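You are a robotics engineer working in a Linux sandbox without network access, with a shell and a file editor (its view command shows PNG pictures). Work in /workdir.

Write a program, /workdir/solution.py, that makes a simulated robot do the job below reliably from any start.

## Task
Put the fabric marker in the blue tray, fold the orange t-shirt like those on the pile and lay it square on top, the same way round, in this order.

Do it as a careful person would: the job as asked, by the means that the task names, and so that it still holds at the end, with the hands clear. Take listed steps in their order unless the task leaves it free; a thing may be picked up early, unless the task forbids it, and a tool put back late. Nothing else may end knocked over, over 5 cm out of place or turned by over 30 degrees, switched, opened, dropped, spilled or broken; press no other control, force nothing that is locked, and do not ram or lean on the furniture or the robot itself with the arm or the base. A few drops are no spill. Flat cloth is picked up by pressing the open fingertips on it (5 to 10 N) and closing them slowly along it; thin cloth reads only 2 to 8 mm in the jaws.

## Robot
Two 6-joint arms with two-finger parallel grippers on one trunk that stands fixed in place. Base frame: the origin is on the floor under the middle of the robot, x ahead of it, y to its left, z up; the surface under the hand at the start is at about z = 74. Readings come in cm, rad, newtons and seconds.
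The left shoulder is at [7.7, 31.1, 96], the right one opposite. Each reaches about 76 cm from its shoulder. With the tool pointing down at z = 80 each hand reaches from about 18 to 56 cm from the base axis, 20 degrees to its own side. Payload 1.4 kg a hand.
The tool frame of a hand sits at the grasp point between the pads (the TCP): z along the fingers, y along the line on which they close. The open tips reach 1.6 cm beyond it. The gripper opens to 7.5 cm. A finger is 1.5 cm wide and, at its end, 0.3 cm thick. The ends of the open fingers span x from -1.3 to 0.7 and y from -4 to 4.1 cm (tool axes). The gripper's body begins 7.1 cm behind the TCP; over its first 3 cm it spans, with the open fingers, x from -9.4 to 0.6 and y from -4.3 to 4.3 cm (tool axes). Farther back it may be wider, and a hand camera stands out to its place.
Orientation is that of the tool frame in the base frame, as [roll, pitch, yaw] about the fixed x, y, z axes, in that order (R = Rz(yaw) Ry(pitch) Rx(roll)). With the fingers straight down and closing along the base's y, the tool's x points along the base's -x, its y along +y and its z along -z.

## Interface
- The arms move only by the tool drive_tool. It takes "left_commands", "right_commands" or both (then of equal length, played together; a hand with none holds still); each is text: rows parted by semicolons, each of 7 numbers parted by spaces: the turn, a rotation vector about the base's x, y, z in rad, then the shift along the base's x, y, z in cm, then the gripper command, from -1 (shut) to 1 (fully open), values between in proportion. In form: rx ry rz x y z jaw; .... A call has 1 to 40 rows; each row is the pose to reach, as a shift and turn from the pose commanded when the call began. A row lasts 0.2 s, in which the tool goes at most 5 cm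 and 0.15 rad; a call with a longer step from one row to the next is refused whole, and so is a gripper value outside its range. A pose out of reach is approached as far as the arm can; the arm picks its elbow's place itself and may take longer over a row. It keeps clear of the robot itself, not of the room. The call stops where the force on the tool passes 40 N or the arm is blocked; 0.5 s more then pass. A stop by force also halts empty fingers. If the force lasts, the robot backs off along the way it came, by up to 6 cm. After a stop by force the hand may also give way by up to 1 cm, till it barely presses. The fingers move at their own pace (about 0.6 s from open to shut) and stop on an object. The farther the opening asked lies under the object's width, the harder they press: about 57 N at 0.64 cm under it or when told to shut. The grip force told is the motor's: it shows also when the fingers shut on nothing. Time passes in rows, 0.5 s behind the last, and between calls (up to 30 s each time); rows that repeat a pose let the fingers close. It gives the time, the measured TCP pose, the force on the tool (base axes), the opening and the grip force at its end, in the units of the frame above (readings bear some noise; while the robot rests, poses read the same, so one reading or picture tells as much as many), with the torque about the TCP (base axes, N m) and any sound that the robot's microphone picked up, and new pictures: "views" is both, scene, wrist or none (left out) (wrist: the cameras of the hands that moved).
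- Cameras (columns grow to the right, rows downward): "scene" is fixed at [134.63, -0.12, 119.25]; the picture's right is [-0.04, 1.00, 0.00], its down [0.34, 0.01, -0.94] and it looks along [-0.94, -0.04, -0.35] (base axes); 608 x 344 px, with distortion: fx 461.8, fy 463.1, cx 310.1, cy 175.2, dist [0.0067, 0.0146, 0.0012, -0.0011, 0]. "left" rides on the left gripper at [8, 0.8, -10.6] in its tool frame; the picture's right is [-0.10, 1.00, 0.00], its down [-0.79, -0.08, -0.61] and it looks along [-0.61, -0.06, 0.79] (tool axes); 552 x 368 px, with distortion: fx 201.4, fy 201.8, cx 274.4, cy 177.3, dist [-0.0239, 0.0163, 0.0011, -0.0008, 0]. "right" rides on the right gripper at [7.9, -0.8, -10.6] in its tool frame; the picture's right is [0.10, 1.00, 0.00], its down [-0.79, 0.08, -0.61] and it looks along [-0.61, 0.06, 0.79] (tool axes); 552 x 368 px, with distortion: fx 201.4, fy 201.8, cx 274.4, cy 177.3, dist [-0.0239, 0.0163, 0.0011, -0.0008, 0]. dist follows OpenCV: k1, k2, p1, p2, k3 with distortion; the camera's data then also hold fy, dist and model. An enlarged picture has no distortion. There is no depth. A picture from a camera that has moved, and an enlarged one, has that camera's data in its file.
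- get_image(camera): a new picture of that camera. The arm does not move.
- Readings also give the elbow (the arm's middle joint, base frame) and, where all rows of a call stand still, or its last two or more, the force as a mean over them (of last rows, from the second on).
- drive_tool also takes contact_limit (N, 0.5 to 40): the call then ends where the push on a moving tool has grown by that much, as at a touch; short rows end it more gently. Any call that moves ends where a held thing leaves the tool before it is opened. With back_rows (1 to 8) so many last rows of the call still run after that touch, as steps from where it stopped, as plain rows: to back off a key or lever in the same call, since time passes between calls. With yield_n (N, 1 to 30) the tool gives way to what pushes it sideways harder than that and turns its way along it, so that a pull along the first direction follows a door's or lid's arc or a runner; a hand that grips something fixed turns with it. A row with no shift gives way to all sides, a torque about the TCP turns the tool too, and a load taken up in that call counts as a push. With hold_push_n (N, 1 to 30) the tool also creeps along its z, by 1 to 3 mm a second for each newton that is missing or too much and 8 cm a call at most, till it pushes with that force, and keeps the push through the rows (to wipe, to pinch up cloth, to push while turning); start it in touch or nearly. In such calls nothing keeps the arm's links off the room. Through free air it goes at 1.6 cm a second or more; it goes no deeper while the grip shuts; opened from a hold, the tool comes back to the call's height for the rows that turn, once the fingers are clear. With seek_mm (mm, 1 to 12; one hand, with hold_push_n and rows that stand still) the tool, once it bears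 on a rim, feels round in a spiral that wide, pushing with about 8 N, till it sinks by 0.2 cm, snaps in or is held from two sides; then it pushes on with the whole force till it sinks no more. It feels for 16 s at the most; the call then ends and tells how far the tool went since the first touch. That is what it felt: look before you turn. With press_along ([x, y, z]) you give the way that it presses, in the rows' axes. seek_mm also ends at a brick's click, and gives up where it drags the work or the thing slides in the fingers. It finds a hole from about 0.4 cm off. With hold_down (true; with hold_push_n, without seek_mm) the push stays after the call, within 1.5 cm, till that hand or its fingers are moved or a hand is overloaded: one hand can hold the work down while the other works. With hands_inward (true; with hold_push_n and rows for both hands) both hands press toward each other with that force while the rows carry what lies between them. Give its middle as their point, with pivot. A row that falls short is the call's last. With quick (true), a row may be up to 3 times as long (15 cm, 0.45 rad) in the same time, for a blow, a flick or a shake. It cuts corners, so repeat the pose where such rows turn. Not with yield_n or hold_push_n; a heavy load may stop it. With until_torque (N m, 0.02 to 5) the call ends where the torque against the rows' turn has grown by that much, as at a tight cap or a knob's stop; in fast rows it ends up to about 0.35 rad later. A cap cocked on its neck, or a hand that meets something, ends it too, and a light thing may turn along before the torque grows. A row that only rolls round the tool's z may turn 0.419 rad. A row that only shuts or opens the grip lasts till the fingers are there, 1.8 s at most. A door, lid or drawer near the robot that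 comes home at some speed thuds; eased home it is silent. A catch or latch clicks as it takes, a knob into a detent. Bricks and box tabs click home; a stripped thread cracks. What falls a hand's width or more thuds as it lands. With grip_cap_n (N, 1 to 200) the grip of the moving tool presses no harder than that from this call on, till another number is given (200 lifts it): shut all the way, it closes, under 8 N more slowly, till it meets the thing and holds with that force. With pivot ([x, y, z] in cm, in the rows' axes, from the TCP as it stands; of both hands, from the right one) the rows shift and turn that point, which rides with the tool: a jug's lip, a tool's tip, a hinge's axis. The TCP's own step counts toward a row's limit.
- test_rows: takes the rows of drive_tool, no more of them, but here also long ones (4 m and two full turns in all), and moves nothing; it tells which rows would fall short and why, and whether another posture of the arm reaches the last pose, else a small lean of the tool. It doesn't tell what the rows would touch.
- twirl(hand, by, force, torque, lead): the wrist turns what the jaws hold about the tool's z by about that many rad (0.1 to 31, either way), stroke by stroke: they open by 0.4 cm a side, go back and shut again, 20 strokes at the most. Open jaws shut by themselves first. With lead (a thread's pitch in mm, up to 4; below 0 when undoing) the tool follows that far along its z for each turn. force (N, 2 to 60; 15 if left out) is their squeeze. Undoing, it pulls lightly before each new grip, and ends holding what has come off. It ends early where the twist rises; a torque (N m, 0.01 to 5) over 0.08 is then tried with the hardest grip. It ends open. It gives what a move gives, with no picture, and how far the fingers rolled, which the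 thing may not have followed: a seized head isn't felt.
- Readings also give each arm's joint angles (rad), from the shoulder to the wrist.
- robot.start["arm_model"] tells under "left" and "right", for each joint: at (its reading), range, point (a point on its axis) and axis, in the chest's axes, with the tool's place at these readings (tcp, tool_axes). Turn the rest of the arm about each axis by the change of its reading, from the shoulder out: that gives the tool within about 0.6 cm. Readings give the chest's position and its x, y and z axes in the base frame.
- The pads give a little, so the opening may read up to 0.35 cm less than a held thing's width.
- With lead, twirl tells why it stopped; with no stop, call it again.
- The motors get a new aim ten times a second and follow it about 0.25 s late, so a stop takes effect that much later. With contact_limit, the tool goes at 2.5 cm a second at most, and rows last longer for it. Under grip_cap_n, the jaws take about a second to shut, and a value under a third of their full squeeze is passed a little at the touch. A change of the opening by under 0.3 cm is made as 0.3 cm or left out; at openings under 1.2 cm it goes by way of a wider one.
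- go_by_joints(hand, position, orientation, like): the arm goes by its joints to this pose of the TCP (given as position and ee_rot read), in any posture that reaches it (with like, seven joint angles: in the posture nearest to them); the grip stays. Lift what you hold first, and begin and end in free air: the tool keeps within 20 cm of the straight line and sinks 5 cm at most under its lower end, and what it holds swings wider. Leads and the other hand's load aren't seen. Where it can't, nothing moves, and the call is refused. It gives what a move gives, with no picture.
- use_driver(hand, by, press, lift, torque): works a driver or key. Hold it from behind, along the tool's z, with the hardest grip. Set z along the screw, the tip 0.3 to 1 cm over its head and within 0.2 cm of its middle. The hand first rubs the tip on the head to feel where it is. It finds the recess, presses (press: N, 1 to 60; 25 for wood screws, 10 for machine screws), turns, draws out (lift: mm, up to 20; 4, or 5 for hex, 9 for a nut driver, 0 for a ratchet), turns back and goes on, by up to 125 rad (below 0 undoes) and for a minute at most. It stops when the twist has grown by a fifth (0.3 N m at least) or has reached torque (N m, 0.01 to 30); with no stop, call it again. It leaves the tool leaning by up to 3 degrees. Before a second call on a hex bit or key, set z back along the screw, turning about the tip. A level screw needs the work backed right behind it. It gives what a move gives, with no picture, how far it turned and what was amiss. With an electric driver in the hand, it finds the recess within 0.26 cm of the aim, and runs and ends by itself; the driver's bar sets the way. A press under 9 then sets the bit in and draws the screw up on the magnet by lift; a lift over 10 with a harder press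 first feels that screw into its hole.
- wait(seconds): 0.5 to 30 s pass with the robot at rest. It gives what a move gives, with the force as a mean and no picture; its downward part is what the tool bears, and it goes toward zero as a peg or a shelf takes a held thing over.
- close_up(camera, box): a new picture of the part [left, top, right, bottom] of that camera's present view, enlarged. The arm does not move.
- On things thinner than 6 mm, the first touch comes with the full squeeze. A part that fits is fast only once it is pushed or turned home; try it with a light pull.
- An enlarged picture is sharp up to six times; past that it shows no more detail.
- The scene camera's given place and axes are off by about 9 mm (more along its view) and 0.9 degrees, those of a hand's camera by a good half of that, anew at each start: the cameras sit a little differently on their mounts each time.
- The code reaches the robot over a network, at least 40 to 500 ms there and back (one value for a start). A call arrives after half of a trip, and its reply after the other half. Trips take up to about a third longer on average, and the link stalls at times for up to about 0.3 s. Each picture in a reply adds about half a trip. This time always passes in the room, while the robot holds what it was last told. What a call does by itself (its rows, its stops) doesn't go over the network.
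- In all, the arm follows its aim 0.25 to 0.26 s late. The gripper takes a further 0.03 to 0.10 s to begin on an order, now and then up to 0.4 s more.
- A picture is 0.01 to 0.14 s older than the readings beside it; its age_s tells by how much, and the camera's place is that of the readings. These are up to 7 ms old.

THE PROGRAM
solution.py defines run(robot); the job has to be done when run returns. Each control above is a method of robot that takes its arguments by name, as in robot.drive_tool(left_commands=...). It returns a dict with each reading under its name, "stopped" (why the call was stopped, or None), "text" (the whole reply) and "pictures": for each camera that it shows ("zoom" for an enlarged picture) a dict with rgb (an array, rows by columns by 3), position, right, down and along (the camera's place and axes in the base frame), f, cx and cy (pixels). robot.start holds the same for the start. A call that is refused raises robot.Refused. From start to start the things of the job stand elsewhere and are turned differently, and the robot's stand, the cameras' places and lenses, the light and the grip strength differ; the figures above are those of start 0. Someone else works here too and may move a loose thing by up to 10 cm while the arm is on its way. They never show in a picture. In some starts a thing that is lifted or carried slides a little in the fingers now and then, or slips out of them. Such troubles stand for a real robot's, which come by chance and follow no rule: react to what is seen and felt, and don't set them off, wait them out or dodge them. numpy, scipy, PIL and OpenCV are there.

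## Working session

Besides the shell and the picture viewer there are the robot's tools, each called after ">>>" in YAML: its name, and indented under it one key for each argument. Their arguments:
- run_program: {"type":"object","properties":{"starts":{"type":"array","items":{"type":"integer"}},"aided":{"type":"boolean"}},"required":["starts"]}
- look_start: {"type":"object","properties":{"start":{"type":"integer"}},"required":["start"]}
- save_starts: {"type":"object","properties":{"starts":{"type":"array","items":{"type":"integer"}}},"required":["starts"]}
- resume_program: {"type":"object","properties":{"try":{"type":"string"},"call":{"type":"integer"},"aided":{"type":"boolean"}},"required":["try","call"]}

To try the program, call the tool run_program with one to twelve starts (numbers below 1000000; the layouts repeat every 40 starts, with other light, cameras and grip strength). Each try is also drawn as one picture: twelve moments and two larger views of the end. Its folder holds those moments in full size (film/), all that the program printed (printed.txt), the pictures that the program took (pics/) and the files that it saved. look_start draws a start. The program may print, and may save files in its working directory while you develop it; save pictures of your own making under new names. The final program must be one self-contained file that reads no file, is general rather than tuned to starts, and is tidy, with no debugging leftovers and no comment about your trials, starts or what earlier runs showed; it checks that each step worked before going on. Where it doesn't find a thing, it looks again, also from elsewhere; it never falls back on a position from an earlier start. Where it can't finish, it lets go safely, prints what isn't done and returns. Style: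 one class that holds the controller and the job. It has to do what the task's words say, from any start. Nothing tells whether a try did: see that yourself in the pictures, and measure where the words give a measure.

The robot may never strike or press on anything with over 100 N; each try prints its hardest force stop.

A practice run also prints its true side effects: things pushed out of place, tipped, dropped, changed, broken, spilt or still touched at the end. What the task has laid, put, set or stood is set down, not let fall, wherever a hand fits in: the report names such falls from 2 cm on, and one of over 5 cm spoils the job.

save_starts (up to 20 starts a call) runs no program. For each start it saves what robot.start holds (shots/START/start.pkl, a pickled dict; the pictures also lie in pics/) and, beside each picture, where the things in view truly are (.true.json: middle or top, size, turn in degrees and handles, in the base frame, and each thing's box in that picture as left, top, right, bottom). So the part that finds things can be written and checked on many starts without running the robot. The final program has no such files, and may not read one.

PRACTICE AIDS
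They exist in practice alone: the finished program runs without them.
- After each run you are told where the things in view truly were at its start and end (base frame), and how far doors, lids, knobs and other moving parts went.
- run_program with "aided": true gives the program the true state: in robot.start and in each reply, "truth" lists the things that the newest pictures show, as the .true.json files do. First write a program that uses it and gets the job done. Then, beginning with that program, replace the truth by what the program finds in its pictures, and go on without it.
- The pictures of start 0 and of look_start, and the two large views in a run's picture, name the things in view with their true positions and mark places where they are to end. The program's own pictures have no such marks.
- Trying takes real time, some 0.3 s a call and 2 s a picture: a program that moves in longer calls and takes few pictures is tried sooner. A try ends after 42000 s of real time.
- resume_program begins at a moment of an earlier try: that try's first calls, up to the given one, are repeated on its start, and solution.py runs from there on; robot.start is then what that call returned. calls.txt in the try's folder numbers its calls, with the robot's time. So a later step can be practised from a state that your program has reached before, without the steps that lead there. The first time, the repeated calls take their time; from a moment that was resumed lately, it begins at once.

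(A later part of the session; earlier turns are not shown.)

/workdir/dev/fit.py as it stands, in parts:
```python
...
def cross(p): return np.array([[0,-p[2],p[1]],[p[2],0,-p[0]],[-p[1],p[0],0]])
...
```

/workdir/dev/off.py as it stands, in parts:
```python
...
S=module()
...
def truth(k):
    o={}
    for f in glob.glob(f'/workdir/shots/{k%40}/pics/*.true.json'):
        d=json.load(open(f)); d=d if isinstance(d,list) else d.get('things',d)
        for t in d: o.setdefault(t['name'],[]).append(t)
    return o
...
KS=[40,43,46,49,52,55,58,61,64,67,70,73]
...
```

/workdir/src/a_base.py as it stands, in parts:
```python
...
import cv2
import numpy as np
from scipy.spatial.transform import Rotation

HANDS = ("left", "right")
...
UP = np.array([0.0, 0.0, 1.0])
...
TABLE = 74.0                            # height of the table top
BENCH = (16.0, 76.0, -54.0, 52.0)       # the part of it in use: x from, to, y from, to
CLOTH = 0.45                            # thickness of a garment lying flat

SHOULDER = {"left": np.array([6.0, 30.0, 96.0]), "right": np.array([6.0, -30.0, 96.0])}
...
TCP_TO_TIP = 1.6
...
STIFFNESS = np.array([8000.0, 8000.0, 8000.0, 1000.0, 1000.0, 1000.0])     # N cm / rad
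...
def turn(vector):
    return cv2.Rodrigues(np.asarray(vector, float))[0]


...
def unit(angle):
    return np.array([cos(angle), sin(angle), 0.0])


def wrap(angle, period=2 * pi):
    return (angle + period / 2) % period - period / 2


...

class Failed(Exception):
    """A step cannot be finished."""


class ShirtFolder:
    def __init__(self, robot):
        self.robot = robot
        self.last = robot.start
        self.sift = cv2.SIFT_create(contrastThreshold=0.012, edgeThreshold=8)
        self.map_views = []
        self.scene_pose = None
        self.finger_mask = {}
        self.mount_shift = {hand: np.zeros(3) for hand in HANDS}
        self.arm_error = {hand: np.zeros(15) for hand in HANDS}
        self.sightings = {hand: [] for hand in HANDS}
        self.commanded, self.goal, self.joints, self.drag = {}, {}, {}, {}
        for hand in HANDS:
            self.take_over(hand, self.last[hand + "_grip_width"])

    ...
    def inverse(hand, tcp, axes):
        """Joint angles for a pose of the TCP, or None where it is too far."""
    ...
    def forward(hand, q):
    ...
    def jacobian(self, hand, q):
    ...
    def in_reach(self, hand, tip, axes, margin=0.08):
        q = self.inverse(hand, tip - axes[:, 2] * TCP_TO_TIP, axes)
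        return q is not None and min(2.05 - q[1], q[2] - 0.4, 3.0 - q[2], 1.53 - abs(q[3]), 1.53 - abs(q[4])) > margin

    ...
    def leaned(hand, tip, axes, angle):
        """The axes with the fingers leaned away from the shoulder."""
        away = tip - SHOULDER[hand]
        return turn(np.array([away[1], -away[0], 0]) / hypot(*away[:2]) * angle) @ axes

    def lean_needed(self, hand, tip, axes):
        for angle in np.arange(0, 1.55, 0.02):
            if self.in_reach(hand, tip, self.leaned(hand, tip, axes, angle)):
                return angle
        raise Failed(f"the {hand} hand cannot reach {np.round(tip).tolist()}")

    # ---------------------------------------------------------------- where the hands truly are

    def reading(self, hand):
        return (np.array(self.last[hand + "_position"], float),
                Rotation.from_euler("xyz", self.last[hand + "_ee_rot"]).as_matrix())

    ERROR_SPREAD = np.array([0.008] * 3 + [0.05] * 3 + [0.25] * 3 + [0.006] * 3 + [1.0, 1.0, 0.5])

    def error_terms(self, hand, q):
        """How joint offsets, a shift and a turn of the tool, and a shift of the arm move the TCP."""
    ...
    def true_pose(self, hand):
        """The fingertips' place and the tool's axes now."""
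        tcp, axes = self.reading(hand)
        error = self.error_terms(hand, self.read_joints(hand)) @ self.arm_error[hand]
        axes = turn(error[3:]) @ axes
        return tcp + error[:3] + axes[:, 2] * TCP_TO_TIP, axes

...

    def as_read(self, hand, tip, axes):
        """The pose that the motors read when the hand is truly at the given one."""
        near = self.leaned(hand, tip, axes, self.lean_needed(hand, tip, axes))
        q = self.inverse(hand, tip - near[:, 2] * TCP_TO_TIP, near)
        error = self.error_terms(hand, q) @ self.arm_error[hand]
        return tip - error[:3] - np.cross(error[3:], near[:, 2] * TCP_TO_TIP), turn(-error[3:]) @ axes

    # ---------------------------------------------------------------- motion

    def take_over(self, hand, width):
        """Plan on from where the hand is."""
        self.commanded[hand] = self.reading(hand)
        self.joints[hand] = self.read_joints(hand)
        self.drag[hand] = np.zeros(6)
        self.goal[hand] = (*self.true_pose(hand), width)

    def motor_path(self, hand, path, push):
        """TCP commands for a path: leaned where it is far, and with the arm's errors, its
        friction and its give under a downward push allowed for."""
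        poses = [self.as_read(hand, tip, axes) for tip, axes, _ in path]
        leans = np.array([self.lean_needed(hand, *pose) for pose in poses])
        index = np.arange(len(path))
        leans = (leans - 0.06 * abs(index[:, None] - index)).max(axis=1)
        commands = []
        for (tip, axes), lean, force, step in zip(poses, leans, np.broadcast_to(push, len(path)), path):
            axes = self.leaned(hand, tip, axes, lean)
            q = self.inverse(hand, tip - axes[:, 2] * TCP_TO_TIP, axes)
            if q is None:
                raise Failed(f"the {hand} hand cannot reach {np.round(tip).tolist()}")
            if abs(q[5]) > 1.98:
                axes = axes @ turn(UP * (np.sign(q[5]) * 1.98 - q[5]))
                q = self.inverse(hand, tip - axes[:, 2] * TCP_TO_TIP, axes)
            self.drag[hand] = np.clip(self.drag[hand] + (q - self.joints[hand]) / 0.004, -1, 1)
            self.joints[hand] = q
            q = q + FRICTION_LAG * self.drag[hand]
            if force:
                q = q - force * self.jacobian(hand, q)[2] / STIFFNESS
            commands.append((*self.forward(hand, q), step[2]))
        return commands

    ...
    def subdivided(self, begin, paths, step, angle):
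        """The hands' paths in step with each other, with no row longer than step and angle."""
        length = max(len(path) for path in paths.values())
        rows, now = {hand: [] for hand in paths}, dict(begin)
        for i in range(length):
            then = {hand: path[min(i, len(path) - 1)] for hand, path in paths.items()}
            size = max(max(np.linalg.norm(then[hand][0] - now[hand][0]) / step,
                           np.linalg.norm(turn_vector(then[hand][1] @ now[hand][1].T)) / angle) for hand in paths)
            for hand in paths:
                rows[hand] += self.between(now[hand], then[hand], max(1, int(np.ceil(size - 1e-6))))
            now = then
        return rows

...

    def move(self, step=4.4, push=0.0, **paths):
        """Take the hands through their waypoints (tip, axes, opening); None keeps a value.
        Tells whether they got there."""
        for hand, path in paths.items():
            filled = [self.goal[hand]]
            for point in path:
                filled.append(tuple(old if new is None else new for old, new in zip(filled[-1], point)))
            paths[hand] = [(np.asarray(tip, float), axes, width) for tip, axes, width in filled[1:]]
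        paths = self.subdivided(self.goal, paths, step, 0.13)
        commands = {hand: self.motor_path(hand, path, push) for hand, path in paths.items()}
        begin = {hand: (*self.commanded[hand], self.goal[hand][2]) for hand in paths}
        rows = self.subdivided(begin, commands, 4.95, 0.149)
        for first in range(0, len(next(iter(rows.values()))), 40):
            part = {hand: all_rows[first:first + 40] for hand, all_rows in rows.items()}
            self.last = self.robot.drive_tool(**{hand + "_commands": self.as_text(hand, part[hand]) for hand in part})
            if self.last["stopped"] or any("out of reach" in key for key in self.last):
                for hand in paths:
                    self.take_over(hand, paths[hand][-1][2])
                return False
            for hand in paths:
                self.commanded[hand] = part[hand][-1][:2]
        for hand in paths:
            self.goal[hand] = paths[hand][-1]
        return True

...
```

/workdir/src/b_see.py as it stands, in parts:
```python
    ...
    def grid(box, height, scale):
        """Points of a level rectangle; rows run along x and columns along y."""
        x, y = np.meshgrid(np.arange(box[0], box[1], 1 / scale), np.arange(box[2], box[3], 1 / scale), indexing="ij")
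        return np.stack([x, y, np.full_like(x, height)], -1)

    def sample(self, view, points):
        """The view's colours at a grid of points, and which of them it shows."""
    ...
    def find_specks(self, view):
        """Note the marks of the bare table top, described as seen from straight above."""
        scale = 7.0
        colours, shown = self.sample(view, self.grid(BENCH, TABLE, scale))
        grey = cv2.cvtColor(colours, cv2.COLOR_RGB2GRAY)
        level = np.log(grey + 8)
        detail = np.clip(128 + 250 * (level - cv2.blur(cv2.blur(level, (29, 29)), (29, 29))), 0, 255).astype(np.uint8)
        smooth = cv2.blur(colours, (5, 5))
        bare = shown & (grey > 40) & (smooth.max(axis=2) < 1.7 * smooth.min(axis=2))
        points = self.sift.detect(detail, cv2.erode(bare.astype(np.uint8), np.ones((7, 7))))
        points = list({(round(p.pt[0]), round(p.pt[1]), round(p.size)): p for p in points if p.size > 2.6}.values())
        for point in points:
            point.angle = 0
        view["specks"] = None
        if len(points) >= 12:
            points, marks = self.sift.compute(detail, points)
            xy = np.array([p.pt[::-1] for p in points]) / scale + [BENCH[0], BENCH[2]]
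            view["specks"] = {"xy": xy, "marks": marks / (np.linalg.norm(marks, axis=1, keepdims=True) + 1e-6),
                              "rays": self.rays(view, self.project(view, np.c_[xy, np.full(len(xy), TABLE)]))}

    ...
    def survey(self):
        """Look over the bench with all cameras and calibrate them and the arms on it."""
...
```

View /workdir/pics/a.png

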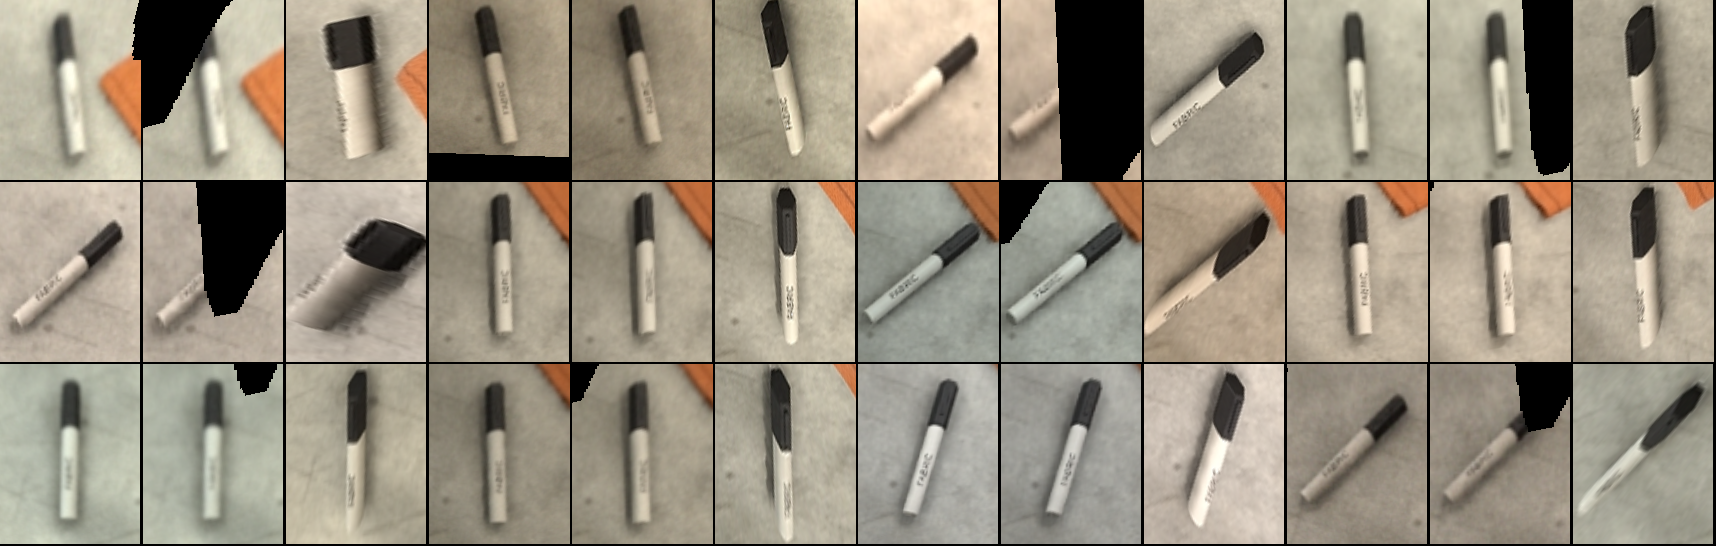

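```bash
cd /workdir && python3 - <<'E'
s=open('src/a_base.py').read()
s=s.replace("import numpy as np\nfrom scipy.spatial","import numpy as np\nfrom scipy import ndimage\nfrom scipy.spatial")
s=s.replace('''CLOTH = 0.45                            # thickness of a garment lying flat
''','''CELLS = 4.0                             # cells per cm in which things are outlined
CLOTH = 0.45                            # thickness of a garment lying flat
MARKER_LENGTH, MARKER_WIDTH, MARKER_CAP = 13.6, 1.8, 4.8
TRAY_FLOOR, TRAY_RIM = 0.4, 3.0         # heights over the table
''')
s=s.replace('''class Failed(Exception):''','''def around(point, radius):
    return point[0] - radius, point[0] + radius, point[1] - radius, point[1] + radius


def is_orange(tint):
    return (tint[..., 0] > 1.7 * tint[..., 2]) & (tint[..., 0] > 1.25 * tint[..., 1])


def is_blue(tint):
    return tint[..., 2] > 1.7 * tint[..., 0]


class Failed(Exception):''')
s=s.replace('''        self.finger_mask = {}
''','''        self.finger_mask, self.table_colour = {}, {}
''')
s=s.replace("self.commanded, self.goal, self.joints, self.drag = {}, {}, {}, {}","self.commanded, self.goal, self.joints, self.drag, self.trim = {}, {}, {}, {}, {}\n        self.not_reached = {}")
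a=s.index('    def lean_needed'); b=s.index('    # ---------------------------------------------------------------- where the hands')
s=s[:a]+'''    def lean_needed(self, hand, tip, axes, least=0.0):
        def first(angles):
            return next((a for a in angles if self.in_reach(hand, tip, self.leaned(hand, tip, axes, a))), None)
        rough = first(np.arange(least, 1.6, 0.12))
        if rough is None:
            raise Failed(f"the {hand} hand cannot reach {np.round(tip).tolist()}")
        return rough if rough == least else first(rough - 0.02 * np.arange(5, -1, -1))

'''+s[b:]
a=s.index('    def as_read'); b=s.index('    # ---------------------------------------------------------------- motion')
s=s[:a]+'''    def motor_pose(self, hand, tip, axes, least_lean=0.0, error=np.zeros(6)):
        """The joint angles to read for a true pose, the lean it takes, and the arm's error there."""
        for _ in range(2 if error.any() else 3):
            read_axes = turn(-error[3:]) @ axes
            lean = self.lean_needed(hand, tip - error[:3], read_axes, least_lean)
            read_axes = self.leaned(hand, tip - error[:3], read_axes, lean)
            q = self.inverse(hand, tip - error[:3] - read_axes[:, 2] * TCP_TO_TIP, read_axes)
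            error = self.error_terms(hand, q) @ self.arm_error[hand]
            error[:3] += np.cross(error[3:], read_axes[:, 2] * TCP_TO_TIP)
        return q, lean, error

    def reaches(self, hand, tip, axes):
        """Whether the hand can take this pose as it is."""
        try:
            q, lean, _ = self.motor_pose(hand, tip, axes)
        except Failed:
            return False
        return lean == 0 and abs(q[5]) < 1.9

'''+s[b:]
s=s.replace('''        self.drag[hand] = np.zeros(6)
''','''        self.drag[hand], self.trim[hand] = np.zeros(6), np.zeros(3)
''')
a=s.index('        poses = [self.as_read'); b=s.index('            self.drag[hand] = np.clip(')
s=s[:a]+'''        tips, leans, errors = [], [], [np.zeros(6)]
        for (before, _, _), (tip, axes, _) in zip([self.goal[hand]] + path, path):
            self.trim[hand] = self.trim[hand] * np.exp(-np.linalg.norm(tip - before) / 40)
            tips.append(tip + self.trim[hand])
            _, lean, error = self.motor_pose(hand, tips[-1], axes, 0.0, errors[-1])
            leans.append(lean)
            errors.append(error)
        index = np.arange(len(path))
        leans = (np.array(leans) - 0.06 * abs(index[:, None] - index)).max(axis=1)
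        commands = []
        for tip, (_, axes, width), lean, error in zip(tips, path, leans, errors[1:]):
            q = self.motor_pose(hand, tip, axes, lean, error)[0]
            q[5] = np.clip(q[5], -1.98, 1.98)
'''+s[b:]
s=s.replace('''            if force:
                q = q - force * self.jacobian(hand, q)[2] / STIFFNESS
            commands.append((*self.forward(hand, q), step[2]))''','''            if push:
                q = q - push * self.jacobian(hand, q)[2] / STIFFNESS
            commands.append((*self.forward(hand, q), width))''')
a=s.index('                for hand in paths:\n                    self.take_over')
s=s[:a]+'''                done = int(np.argmin(sum(np.linalg.norm([row[0] for row in paths[hand]] - self.true_pose(hand)[0], axis=1)
                                         for hand in paths)))
                self.not_reached = {hand: path[min(done + 1, len(path) - 1):] for hand, path in paths.items()}
                for hand in paths:
                    self.take_over(hand, paths[hand][done][2])
                return False
            for hand in paths:
                self.commanded[hand] = part[hand][-1][:2]
        for hand in paths:
            self.goal[hand] = paths[hand][-1]
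        return True

    def must_move(self, step=4.0, push=0.0, **paths):
        """As move; what a stop leaves of the way is tried once more, slowly, unless force stopped it."""
        if self.move(step, push, **paths):
            return
        if "force" in str(self.last["stopped"]) or not self.move(min(step, 1.5), push, **self.not_reached):
            raise Failed(f"an arm did not get through ({self.last['stopped'] or 'out of reach'})")

    def settle(self, *hands):
        """Let the next moves make up for what the soft arms miss of their goals."""
        for hand in hands:
            self.trim[hand] = self.trim[hand] + np.clip(self.goal[hand][0] - self.true_pose(hand)[0], -1.5, 1.5)

    def opening(self, hand):
        return self.last[hand + "_grip_width"]
'''
s=s.replace("def move(self, step=4.4, push=0.0, **paths):","def move(self, step, push, **paths):")
open('src/a_base.py','w').write(s)
s=open('src/b_see.py').read()
s=s.replace('''        points = self.sift.detect(detail''','''        if bare.sum() > 300 * scale ** 2 or view["camera"] not in self.table_colour:
            self.table_colour[view["camera"]] = np.median(colours[bare], axis=0)
        points = self.sift.detect(detail''')
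open('src/b_see.py','w').write(s)
E
cat > src/c_find.py <<'E'
    # ---------------------------------------------------------------- finding things

    def tints(self, view, points):
        """Colours as parts of the bare table's, and which of the points the view shows."""
        colours, shown = self.sample(view, points)
        return (colours + 1) / self.table_colour[view["camera"]], shown

    def blend(self, views, points):
        """The views' tints at a grid of points, each weighed by how sharply it shows them."""
        total, weights = 0, 1e-12
        for view in views:
            tints, shown = self.tints(view, points)
            rays = view["place"] - points
            weight = shown * (min(view["lens"][0, 0], 700) * rays[..., 2] ** 2 / (rays ** 2).sum(axis=2) ** 1.5) ** 3
            total, weights = total + tints * weight[..., None], weights + weight
        return (total / weights[..., None]).astype(np.float32), weights > 1e-9

    def patches(self, views, box, heights, has_colour, share=0.6):
        """The patches that have a colour at all these heights in that share of the views,
        each as its points, the largest first."""
        mask = True
        for height in heights:
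            points = self.grid(box, height, CELLS)
            hits = count = 0
            for view in views:
                tints, shown = self.tints(view, points)
                coloured = has_colour(tints)
                hits, count = hits + (shown & coloured), count + (shown & (coloured | (tints.max(axis=2) > 0.35)))
            mask = mask & (hits > share * count)
        mask = ndimage.binary_opening(ndimage.binary_fill_holes(mask), np.ones((5, 5)))
        labels, count = ndimage.label(mask)
        return sorted((points[labels == k + 1] for k in range(count)), key=len, reverse=True)

    @staticmethod
    def rectangle(points, angle):
        """Middle, length and width of a patch that lies along this angle."""
        axes = np.array([unit(angle), unit(angle + pi / 2), UP])
        local = points @ axes.T
        spans = []
        for along, across in ((0, 1), (1, 0)):
            lanes = np.round(local[:, across]).astype(int)
            lanes -= lanes.min()
            index = np.unique(lanes)
            spans.append([np.percentile(ndimage.minimum(local[:, along], lanes, index), 30),
                          np.percentile(ndimage.maximum(local[:, along], lanes, index), 70)])
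        return np.r_[np.mean(spans, axis=1), local[0, 2]] @ axes, *(np.ptp(spans, axis=1) + 1 / CELLS)

    @staticmethod
    def mirror_axis(points, angles):
        """Of these angles, the one about which a patch is most alike on both sides, and how alike."""
        xy = (points[:, :2] - points[:, :2].mean(axis=0)) * CELLS
        half = int(np.ceil(np.linalg.norm(xy, axis=1).max())) + 3
        origin = xy[0] - np.round(xy[0]) - half
        mask = np.zeros((2 * half + 1,) * 2, np.float32)
        mask[tuple(np.round(xy - origin).astype(int).T)] = 1
        likeness = []
        for angle in angles:
            across = unit(angle + pi / 2)[:2]
            mirrored = xy[::3] - 2 * np.outer(xy[::3] @ across, across)
            likeness.append(ndimage.map_coordinates(mask, (mirrored - origin).T, order=1).mean())
        return angles[np.argmax(likeness)], max(likeness)

    @staticmethod
    def long_axis(points):
        _, size, degrees = cv2.minAreaRect(points[:, :2].astype(np.float32))
        return np.radians(degrees) + (size[0] < size[1]) * pi / 2

    def find_shirt(self, views):
        """The flat shirt: the middle of its hem, its angle toward the collar, and its measures."""
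        found = self.patches(views, BENCH, [TABLE + CLOTH / 2], is_orange)
        if not found or len(found[0]) < 800 * CELLS ** 2:
            return None
        points = found[0]
        angle = self.mirror_axis(points, np.arange(0, pi, 0.04))[0]
        angle, likeness = self.mirror_axis(points, angle + np.arange(-0.04, 0.04, 0.003))
        middle = points.mean(axis=0)
        u, v = (points - middle) @ unit(angle), (points - middle) @ unit(angle + pi / 2)
        if u[abs(v) > 0.9 * abs(v).max()].mean() < 0:
            angle, u, v = angle + pi, -u, -v
        hem = np.median([u[abs(v - lane) < 0.5].min() for lane in range(-10, 11, 2)])
        if likeness < 0.95:
            return None
        return {"points": points, "hem": middle + unit(angle) * hem, "angle": wrap(angle), "u": u - hem, "v": v,
                "length": np.percentile(u, 99.9) - hem, "half_span": np.ptp(v) / 2}

    def texture(self, views, middle, angle, half_size):
        """The fine pattern of a level rectangle."""
        local = self.grid((-half_size[0], half_size[0], -half_size[1], half_size[1]), 0.0, CELLS)
        tints, shown = self.blend(views, middle + local @ turn(UP * angle).T)
        level = np.log(np.where(shown, tints[..., 0], np.median(tints[..., 0][shown]) if shown.any() else 1))
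        return cv2.GaussianBlur(level, (0, 0), 1) - cv2.GaussianBlur(level, (0, 0), 5), shown

    def height_of(self, views, middle, angle, half_size, heights):
        """The height at which the views agree best on the pattern of a level rectangle."""
        scores = []
        for height in heights:
            seen = [self.texture([view], np.r_[middle[:2], height], angle, half_size) for view in views]
            seen = [pattern * shown / (np.linalg.norm(pattern * shown) + 1e-6) for pattern, shown in seen if shown.mean() > 0.4]
            scores.append(((sum(seen) ** 2).sum() - len(seen)) / len(seen) / (len(seen) - 1) if len(seen) > 1 else 0)
        return heights[np.argmax(scores)], max(scores)

    def find_pile(self, views, chest):
        """The pile's top: its middle, its angle toward the collar, its length and its width."""
        found = [points for points in self.patches(views, BENCH, [TABLE + 1.5], is_orange, 0.75)
                 if 200 < len(points) / CELLS ** 2 < 750]
        if not found:
            return None
        middle, angle = found[0].mean(axis=0), self.long_axis(found[0])
        top, agreement = self.height_of(views, middle, angle, (8, 7), TABLE + np.arange(1.5, 16, 0.5))
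        top = self.height_of(views, middle, angle, (8, 7), top + np.arange(-0.4, 0.5, 0.1))[0]
        found = self.patches(views, around(middle, 18), [top - 0.8], is_orange, 0.85)
        if agreement < 0.15 or not found:
            return None
        points, angle = found[0], self.long_axis(found[0])
        middle = np.r_[points.mean(axis=0)[:2], top]
        angles = angle + np.arange(4) * pi / 2
        angle = angles[np.argmax([cv2.matchTemplate(self.texture(views, middle, a, (13, 9))[0], chest, cv2.TM_CCOEFF_NORMED).max()
                                  for a in angles])]
        angle = self.mirror_axis(points, angle + np.arange(-0.12, 0.12, 0.005))[0]
        middle, length, width = self.rectangle(points, angle)
        return {"points": points, "middle": np.r_[middle[:2], top], "angle": wrap(angle), "length": length, "width": width}

    def find_tray(self, views):
        box = (BENCH[0], BENCH[1] + 4, BENCH[2] - 6, BENCH[3])
        found = self.patches(views, box, [TABLE, TABLE + TRAY_RIM], is_blue, 0.75)
        if not found or len(found[0]) < 100 * CELLS ** 2:
            return None
        angle = self.long_axis(found[0])
        middle, length, width = self.rectangle(found[0], angle)
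        return {"points": found[0], "middle": np.r_[middle[:2], TABLE + TRAY_FLOOR], "angle": angle,
                "length": length, "width": width}

    def find_marker(self, views, box=BENCH, floor=TABLE):
        """The marker, known by a black cap with a light barrel behind it."""
        scale = 6.0
        points = self.grid(box, floor + MARKER_WIDTH / 2, scale)
        tints, shown = self.blend(views, points)
        tints = cv2.blur(tints, (3, 3))
        black = shown & (tints.max(axis=2) < 0.42) & (tints.max(axis=2) < 1.9 * tints.min(axis=2))
        labels, count = ndimage.label(ndimage.binary_opening(black, np.ones((5, 5))))
        level = np.where(shown, np.log(tints.min(axis=2) + 0.1), np.nan)
        angles, sideways = (a.ravel() for a in np.meshgrid(np.arange(0, 2 * pi, 0.03), np.arange(-0.4, 0.5, 0.2)))
        ahead, beside = np.c_[np.cos(angles), np.sin(angles)], np.c_[-np.sin(angles), np.cos(angles)]
        best = None
        for k in range(1, count + 1):
            if not 4 < (labels == k).sum() / scale ** 2 < 24:
                continue
            cap = points[labels == k].mean(axis=0)

            def strip(begin, end, offset):
                xy = (cap[:2] + ahead * np.linspace(begin, end, 12)[:, None, None] + beside * (sideways + offset)[:, None])
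                values = ndimage.map_coordinates(level, np.moveaxis(xy - [box[0], box[2]], 2, 0) * scale, order=1, cval=np.nan)
                known = np.isfinite(values)
                return np.where(known.sum(axis=0) >= 6, np.nansum(values, axis=0) / np.maximum(known.sum(axis=0), 1), np.nan)
            end = MARKER_LENGTH - MARKER_CAP / 2 - 0.6
            barrel = sum(strip(MARKER_CAP / 2 + 0.6, end, offset) for offset in (-0.45, 0, 0.45)) / 3
            flanks = sum(strip(MARKER_CAP / 2 + 0.6, end, offset) for offset in (-1.15, 1.15)) / 2
            dark = sum(strip(-1.9, 1.9, offset) for offset in (-0.4, 0.4)) / 2
            scores = np.nan_to_num(np.minimum(barrel - flanks, 0.5) + 0.3 * (barrel - dark), nan=-1)
            i = scores.argmax()
            if barrel[i] - flanks[i] > 0.07 and barrel[i] - dark[i] > 0.7 and (best is None or scores[i] > best["score"]):
                middle = cap[:2] + ahead[i] * (MARKER_LENGTH - MARKER_CAP) / 2 + beside[i] * sideways[i]
                best = {"middle": np.r_[middle, floor], "angle": angles[i], "score": scores[i]}
        return best

E
cat > dev/t_find.py <<'E'
import sys,time; sys.path.insert(0,'/workdir/dev')
from off import *
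W=lambda a,p=np.pi:np.degrees(S.wrap(a,p))
for k in KS:
    j,v=survey(k,fresh='-f' in sys.argv); T=truth(k); t=time.time()
    s=j.find_shirt(v); t1=time.time()
    chest=j.texture(v,s['hem']+S.unit(s['angle'])*(s['length']-11),s['angle'],(9,6.5))[0]
    p=j.find_pile(v,chest); t2=time.time(); tr=j.find_tray(v); t3=time.time(); m=j.find_marker(v); t4=time.time()
    P=max(T['folded orange t-shirt'],key=lambda t:t['centre'][2]); M=T['fabric marker'][0]; Y=T['blue tray'][0]
    print(k,'S',s['hem'][:2]-[19.7,-.6],'%.1f L%.1f %.1f'%(np.degrees(s['angle']-.0713),s['length'],s['half_span']),end=' ')
    print('P',(p['middle']-P['centre'],'%.1f %.1f %.1f'%(W(p['angle']-np.radians(P['yaw']+90),2*np.pi),p['length'],p['width'])) if p else None,end=' ')
    for x in (tr,j.find_tray([j.map_views[-2]] if j.map_views[-2]['camera']=='scene' else v[-2:])): print('T',((x['middle']-Y.get('top',Y.get('centre')))[:2],'%.1f %.1f %.1f'%(W(x['angle']-np.radians(Y['yaw'])),x['length'],x['width'])) if x else None,end=' ')
    print('M',((m['middle']-M['centre'])[:2],'%.1f %.2f'%(W(m['angle']-np.radians(M['yaw'])),m['score'])) if m else None)
print(np.diff([t,t1,t2,t3,t4]))
E
python3 dev/t_find.py -f | sed 's/array//g; s/[()'"'"',]//g; s/  */ /g'
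```

```text
40 S [-0.11 0.24] -0.4 L43.8 25.5 P [-0.76 -0. 0.4 ] 0.8 21.9 18.4 T [-0.36 0.52] -1.3 15.0 8.8 T [-0.32 -0.04] -0.1 18.6 10.1 M [0.48 0.14] -0.6 0.68
43 S [1.06 0.1 ] 0.1 L44.1 25.5 P [ 0.9 -0.06 0.4 ] 2.0 22.0 18.5 T [ 1.63 -0.11] 0.6 17.5 8.8 T [1.26 0.01] 0.3 18.6 9.2 M [1.4 0.17] 1.5 0.85
46 S [-0.58 0.27] -0.1 L44.4 25.7 P [-0.66 -0.33 0.5 ] 0.3 21.9 18.3 T [ 0.17 -0.14] 1.0 18.5 9.0 T [-0.29 -0.29] 0.4 19.0 9.3 M [0.17 0.37] -0.4 0.77
49 S [ 0.08 -0.19] -0.1 L44.0 25.5 P [-0.43 -0.26 0.4 ] 1.6 22.5 18.0 T [0.26 0.54] -1.6 15.5 8.8 T [ 0.05 -0.33] 0.3 19.1 9.1 M [ 0.54 -0.03] -0.1 0.74
52 S [-0.72 0.13] -0.1 L43.9 25.6 P [-1.13 -0.03 0.5 ] 1.2 21.7 18.1 T [-0.51 0.91] -0.1 16.1 9.0 T [-0.3 0.28] -0.3 18.1 9.1 M [-0.27 0.2 ] -2.4 0.67
55 S [ 0.13 -0.18] -0.2 L43.9 25.3 P [-0.42 -0.38 0.4 ] 0.7 21.9 18.4 T None T [-0.26 -0.17] -0.2 18.6 9.2 M [ 0.79 -0.47] 0.2 0.81
58 S [-0.45 0.54] 0.1 L44.2 25.6 P [-1.14 0.22 0.4 ] 1.5 22.9 18.0 T [0.34 1.08] 1.3 16.2 8.7 T [-0.21 0.32] 0.5 18.7 9.1 M [-0.07 0.57] -0.1 0.75
61 S [ 0.04 -0.22] -0.2 L44.1 25.6 P [-0.44 -0.45 0.4 ] 0.6 21.7 18.3 T [0.66 0.34] 1.0 16.0 8.7 T [-0.13 -0.32] -0.3 18.6 9.2 M [ 0.58 -0.14] -0.1 0.80
64 S [ 0.02 -0.02] -0.2 L43.7 25.5 P [-0.49 -0.2 0.4 ] 1.0 22.1 18.3 T [0.13 0.24] -1.0 16.9 8.3 T [-0.17 -0.2 ] -0.4 18.5 8.9 M [ 0.32 -0.08] -0.2 0.70
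67 S [-0.6 0.24] -0.4 L44.2 25.6 P [-1.3 -0.16 0.5 ] 1.3 21.7 18.6 T [-0.6 0.05] -5.0 16.3 9.0 T [-0.79 -0.2 ] -0.9 18.1 9.1 M [0.08 0.38] 0.2 0.83
70 S [ 0.28 -0.29] -0.1 L44.0 25.5 P [-0.03 -0.52 0.4 ] 0.5 21.5 18.2 T [1.35 0.67] 0.7 15.5 8.5 T [ 0.49 -0.33] 0.6 18.2 10.0 M [ 0.64 -0.27] 0.3 0.79
73 S [-0.16 0.13] -0.1 L44.3 25.6 P [-0.6 -0.1 0.4] 0.9 22.3 18.1 T [0.4 0.01] 0.1 18.1 9.0 T [-0.01 -0.12] 0.4 18.7 9.2 M [0.53 0.17] -0.9 0.69
[0.31 0.92 0.48 0.75]
```

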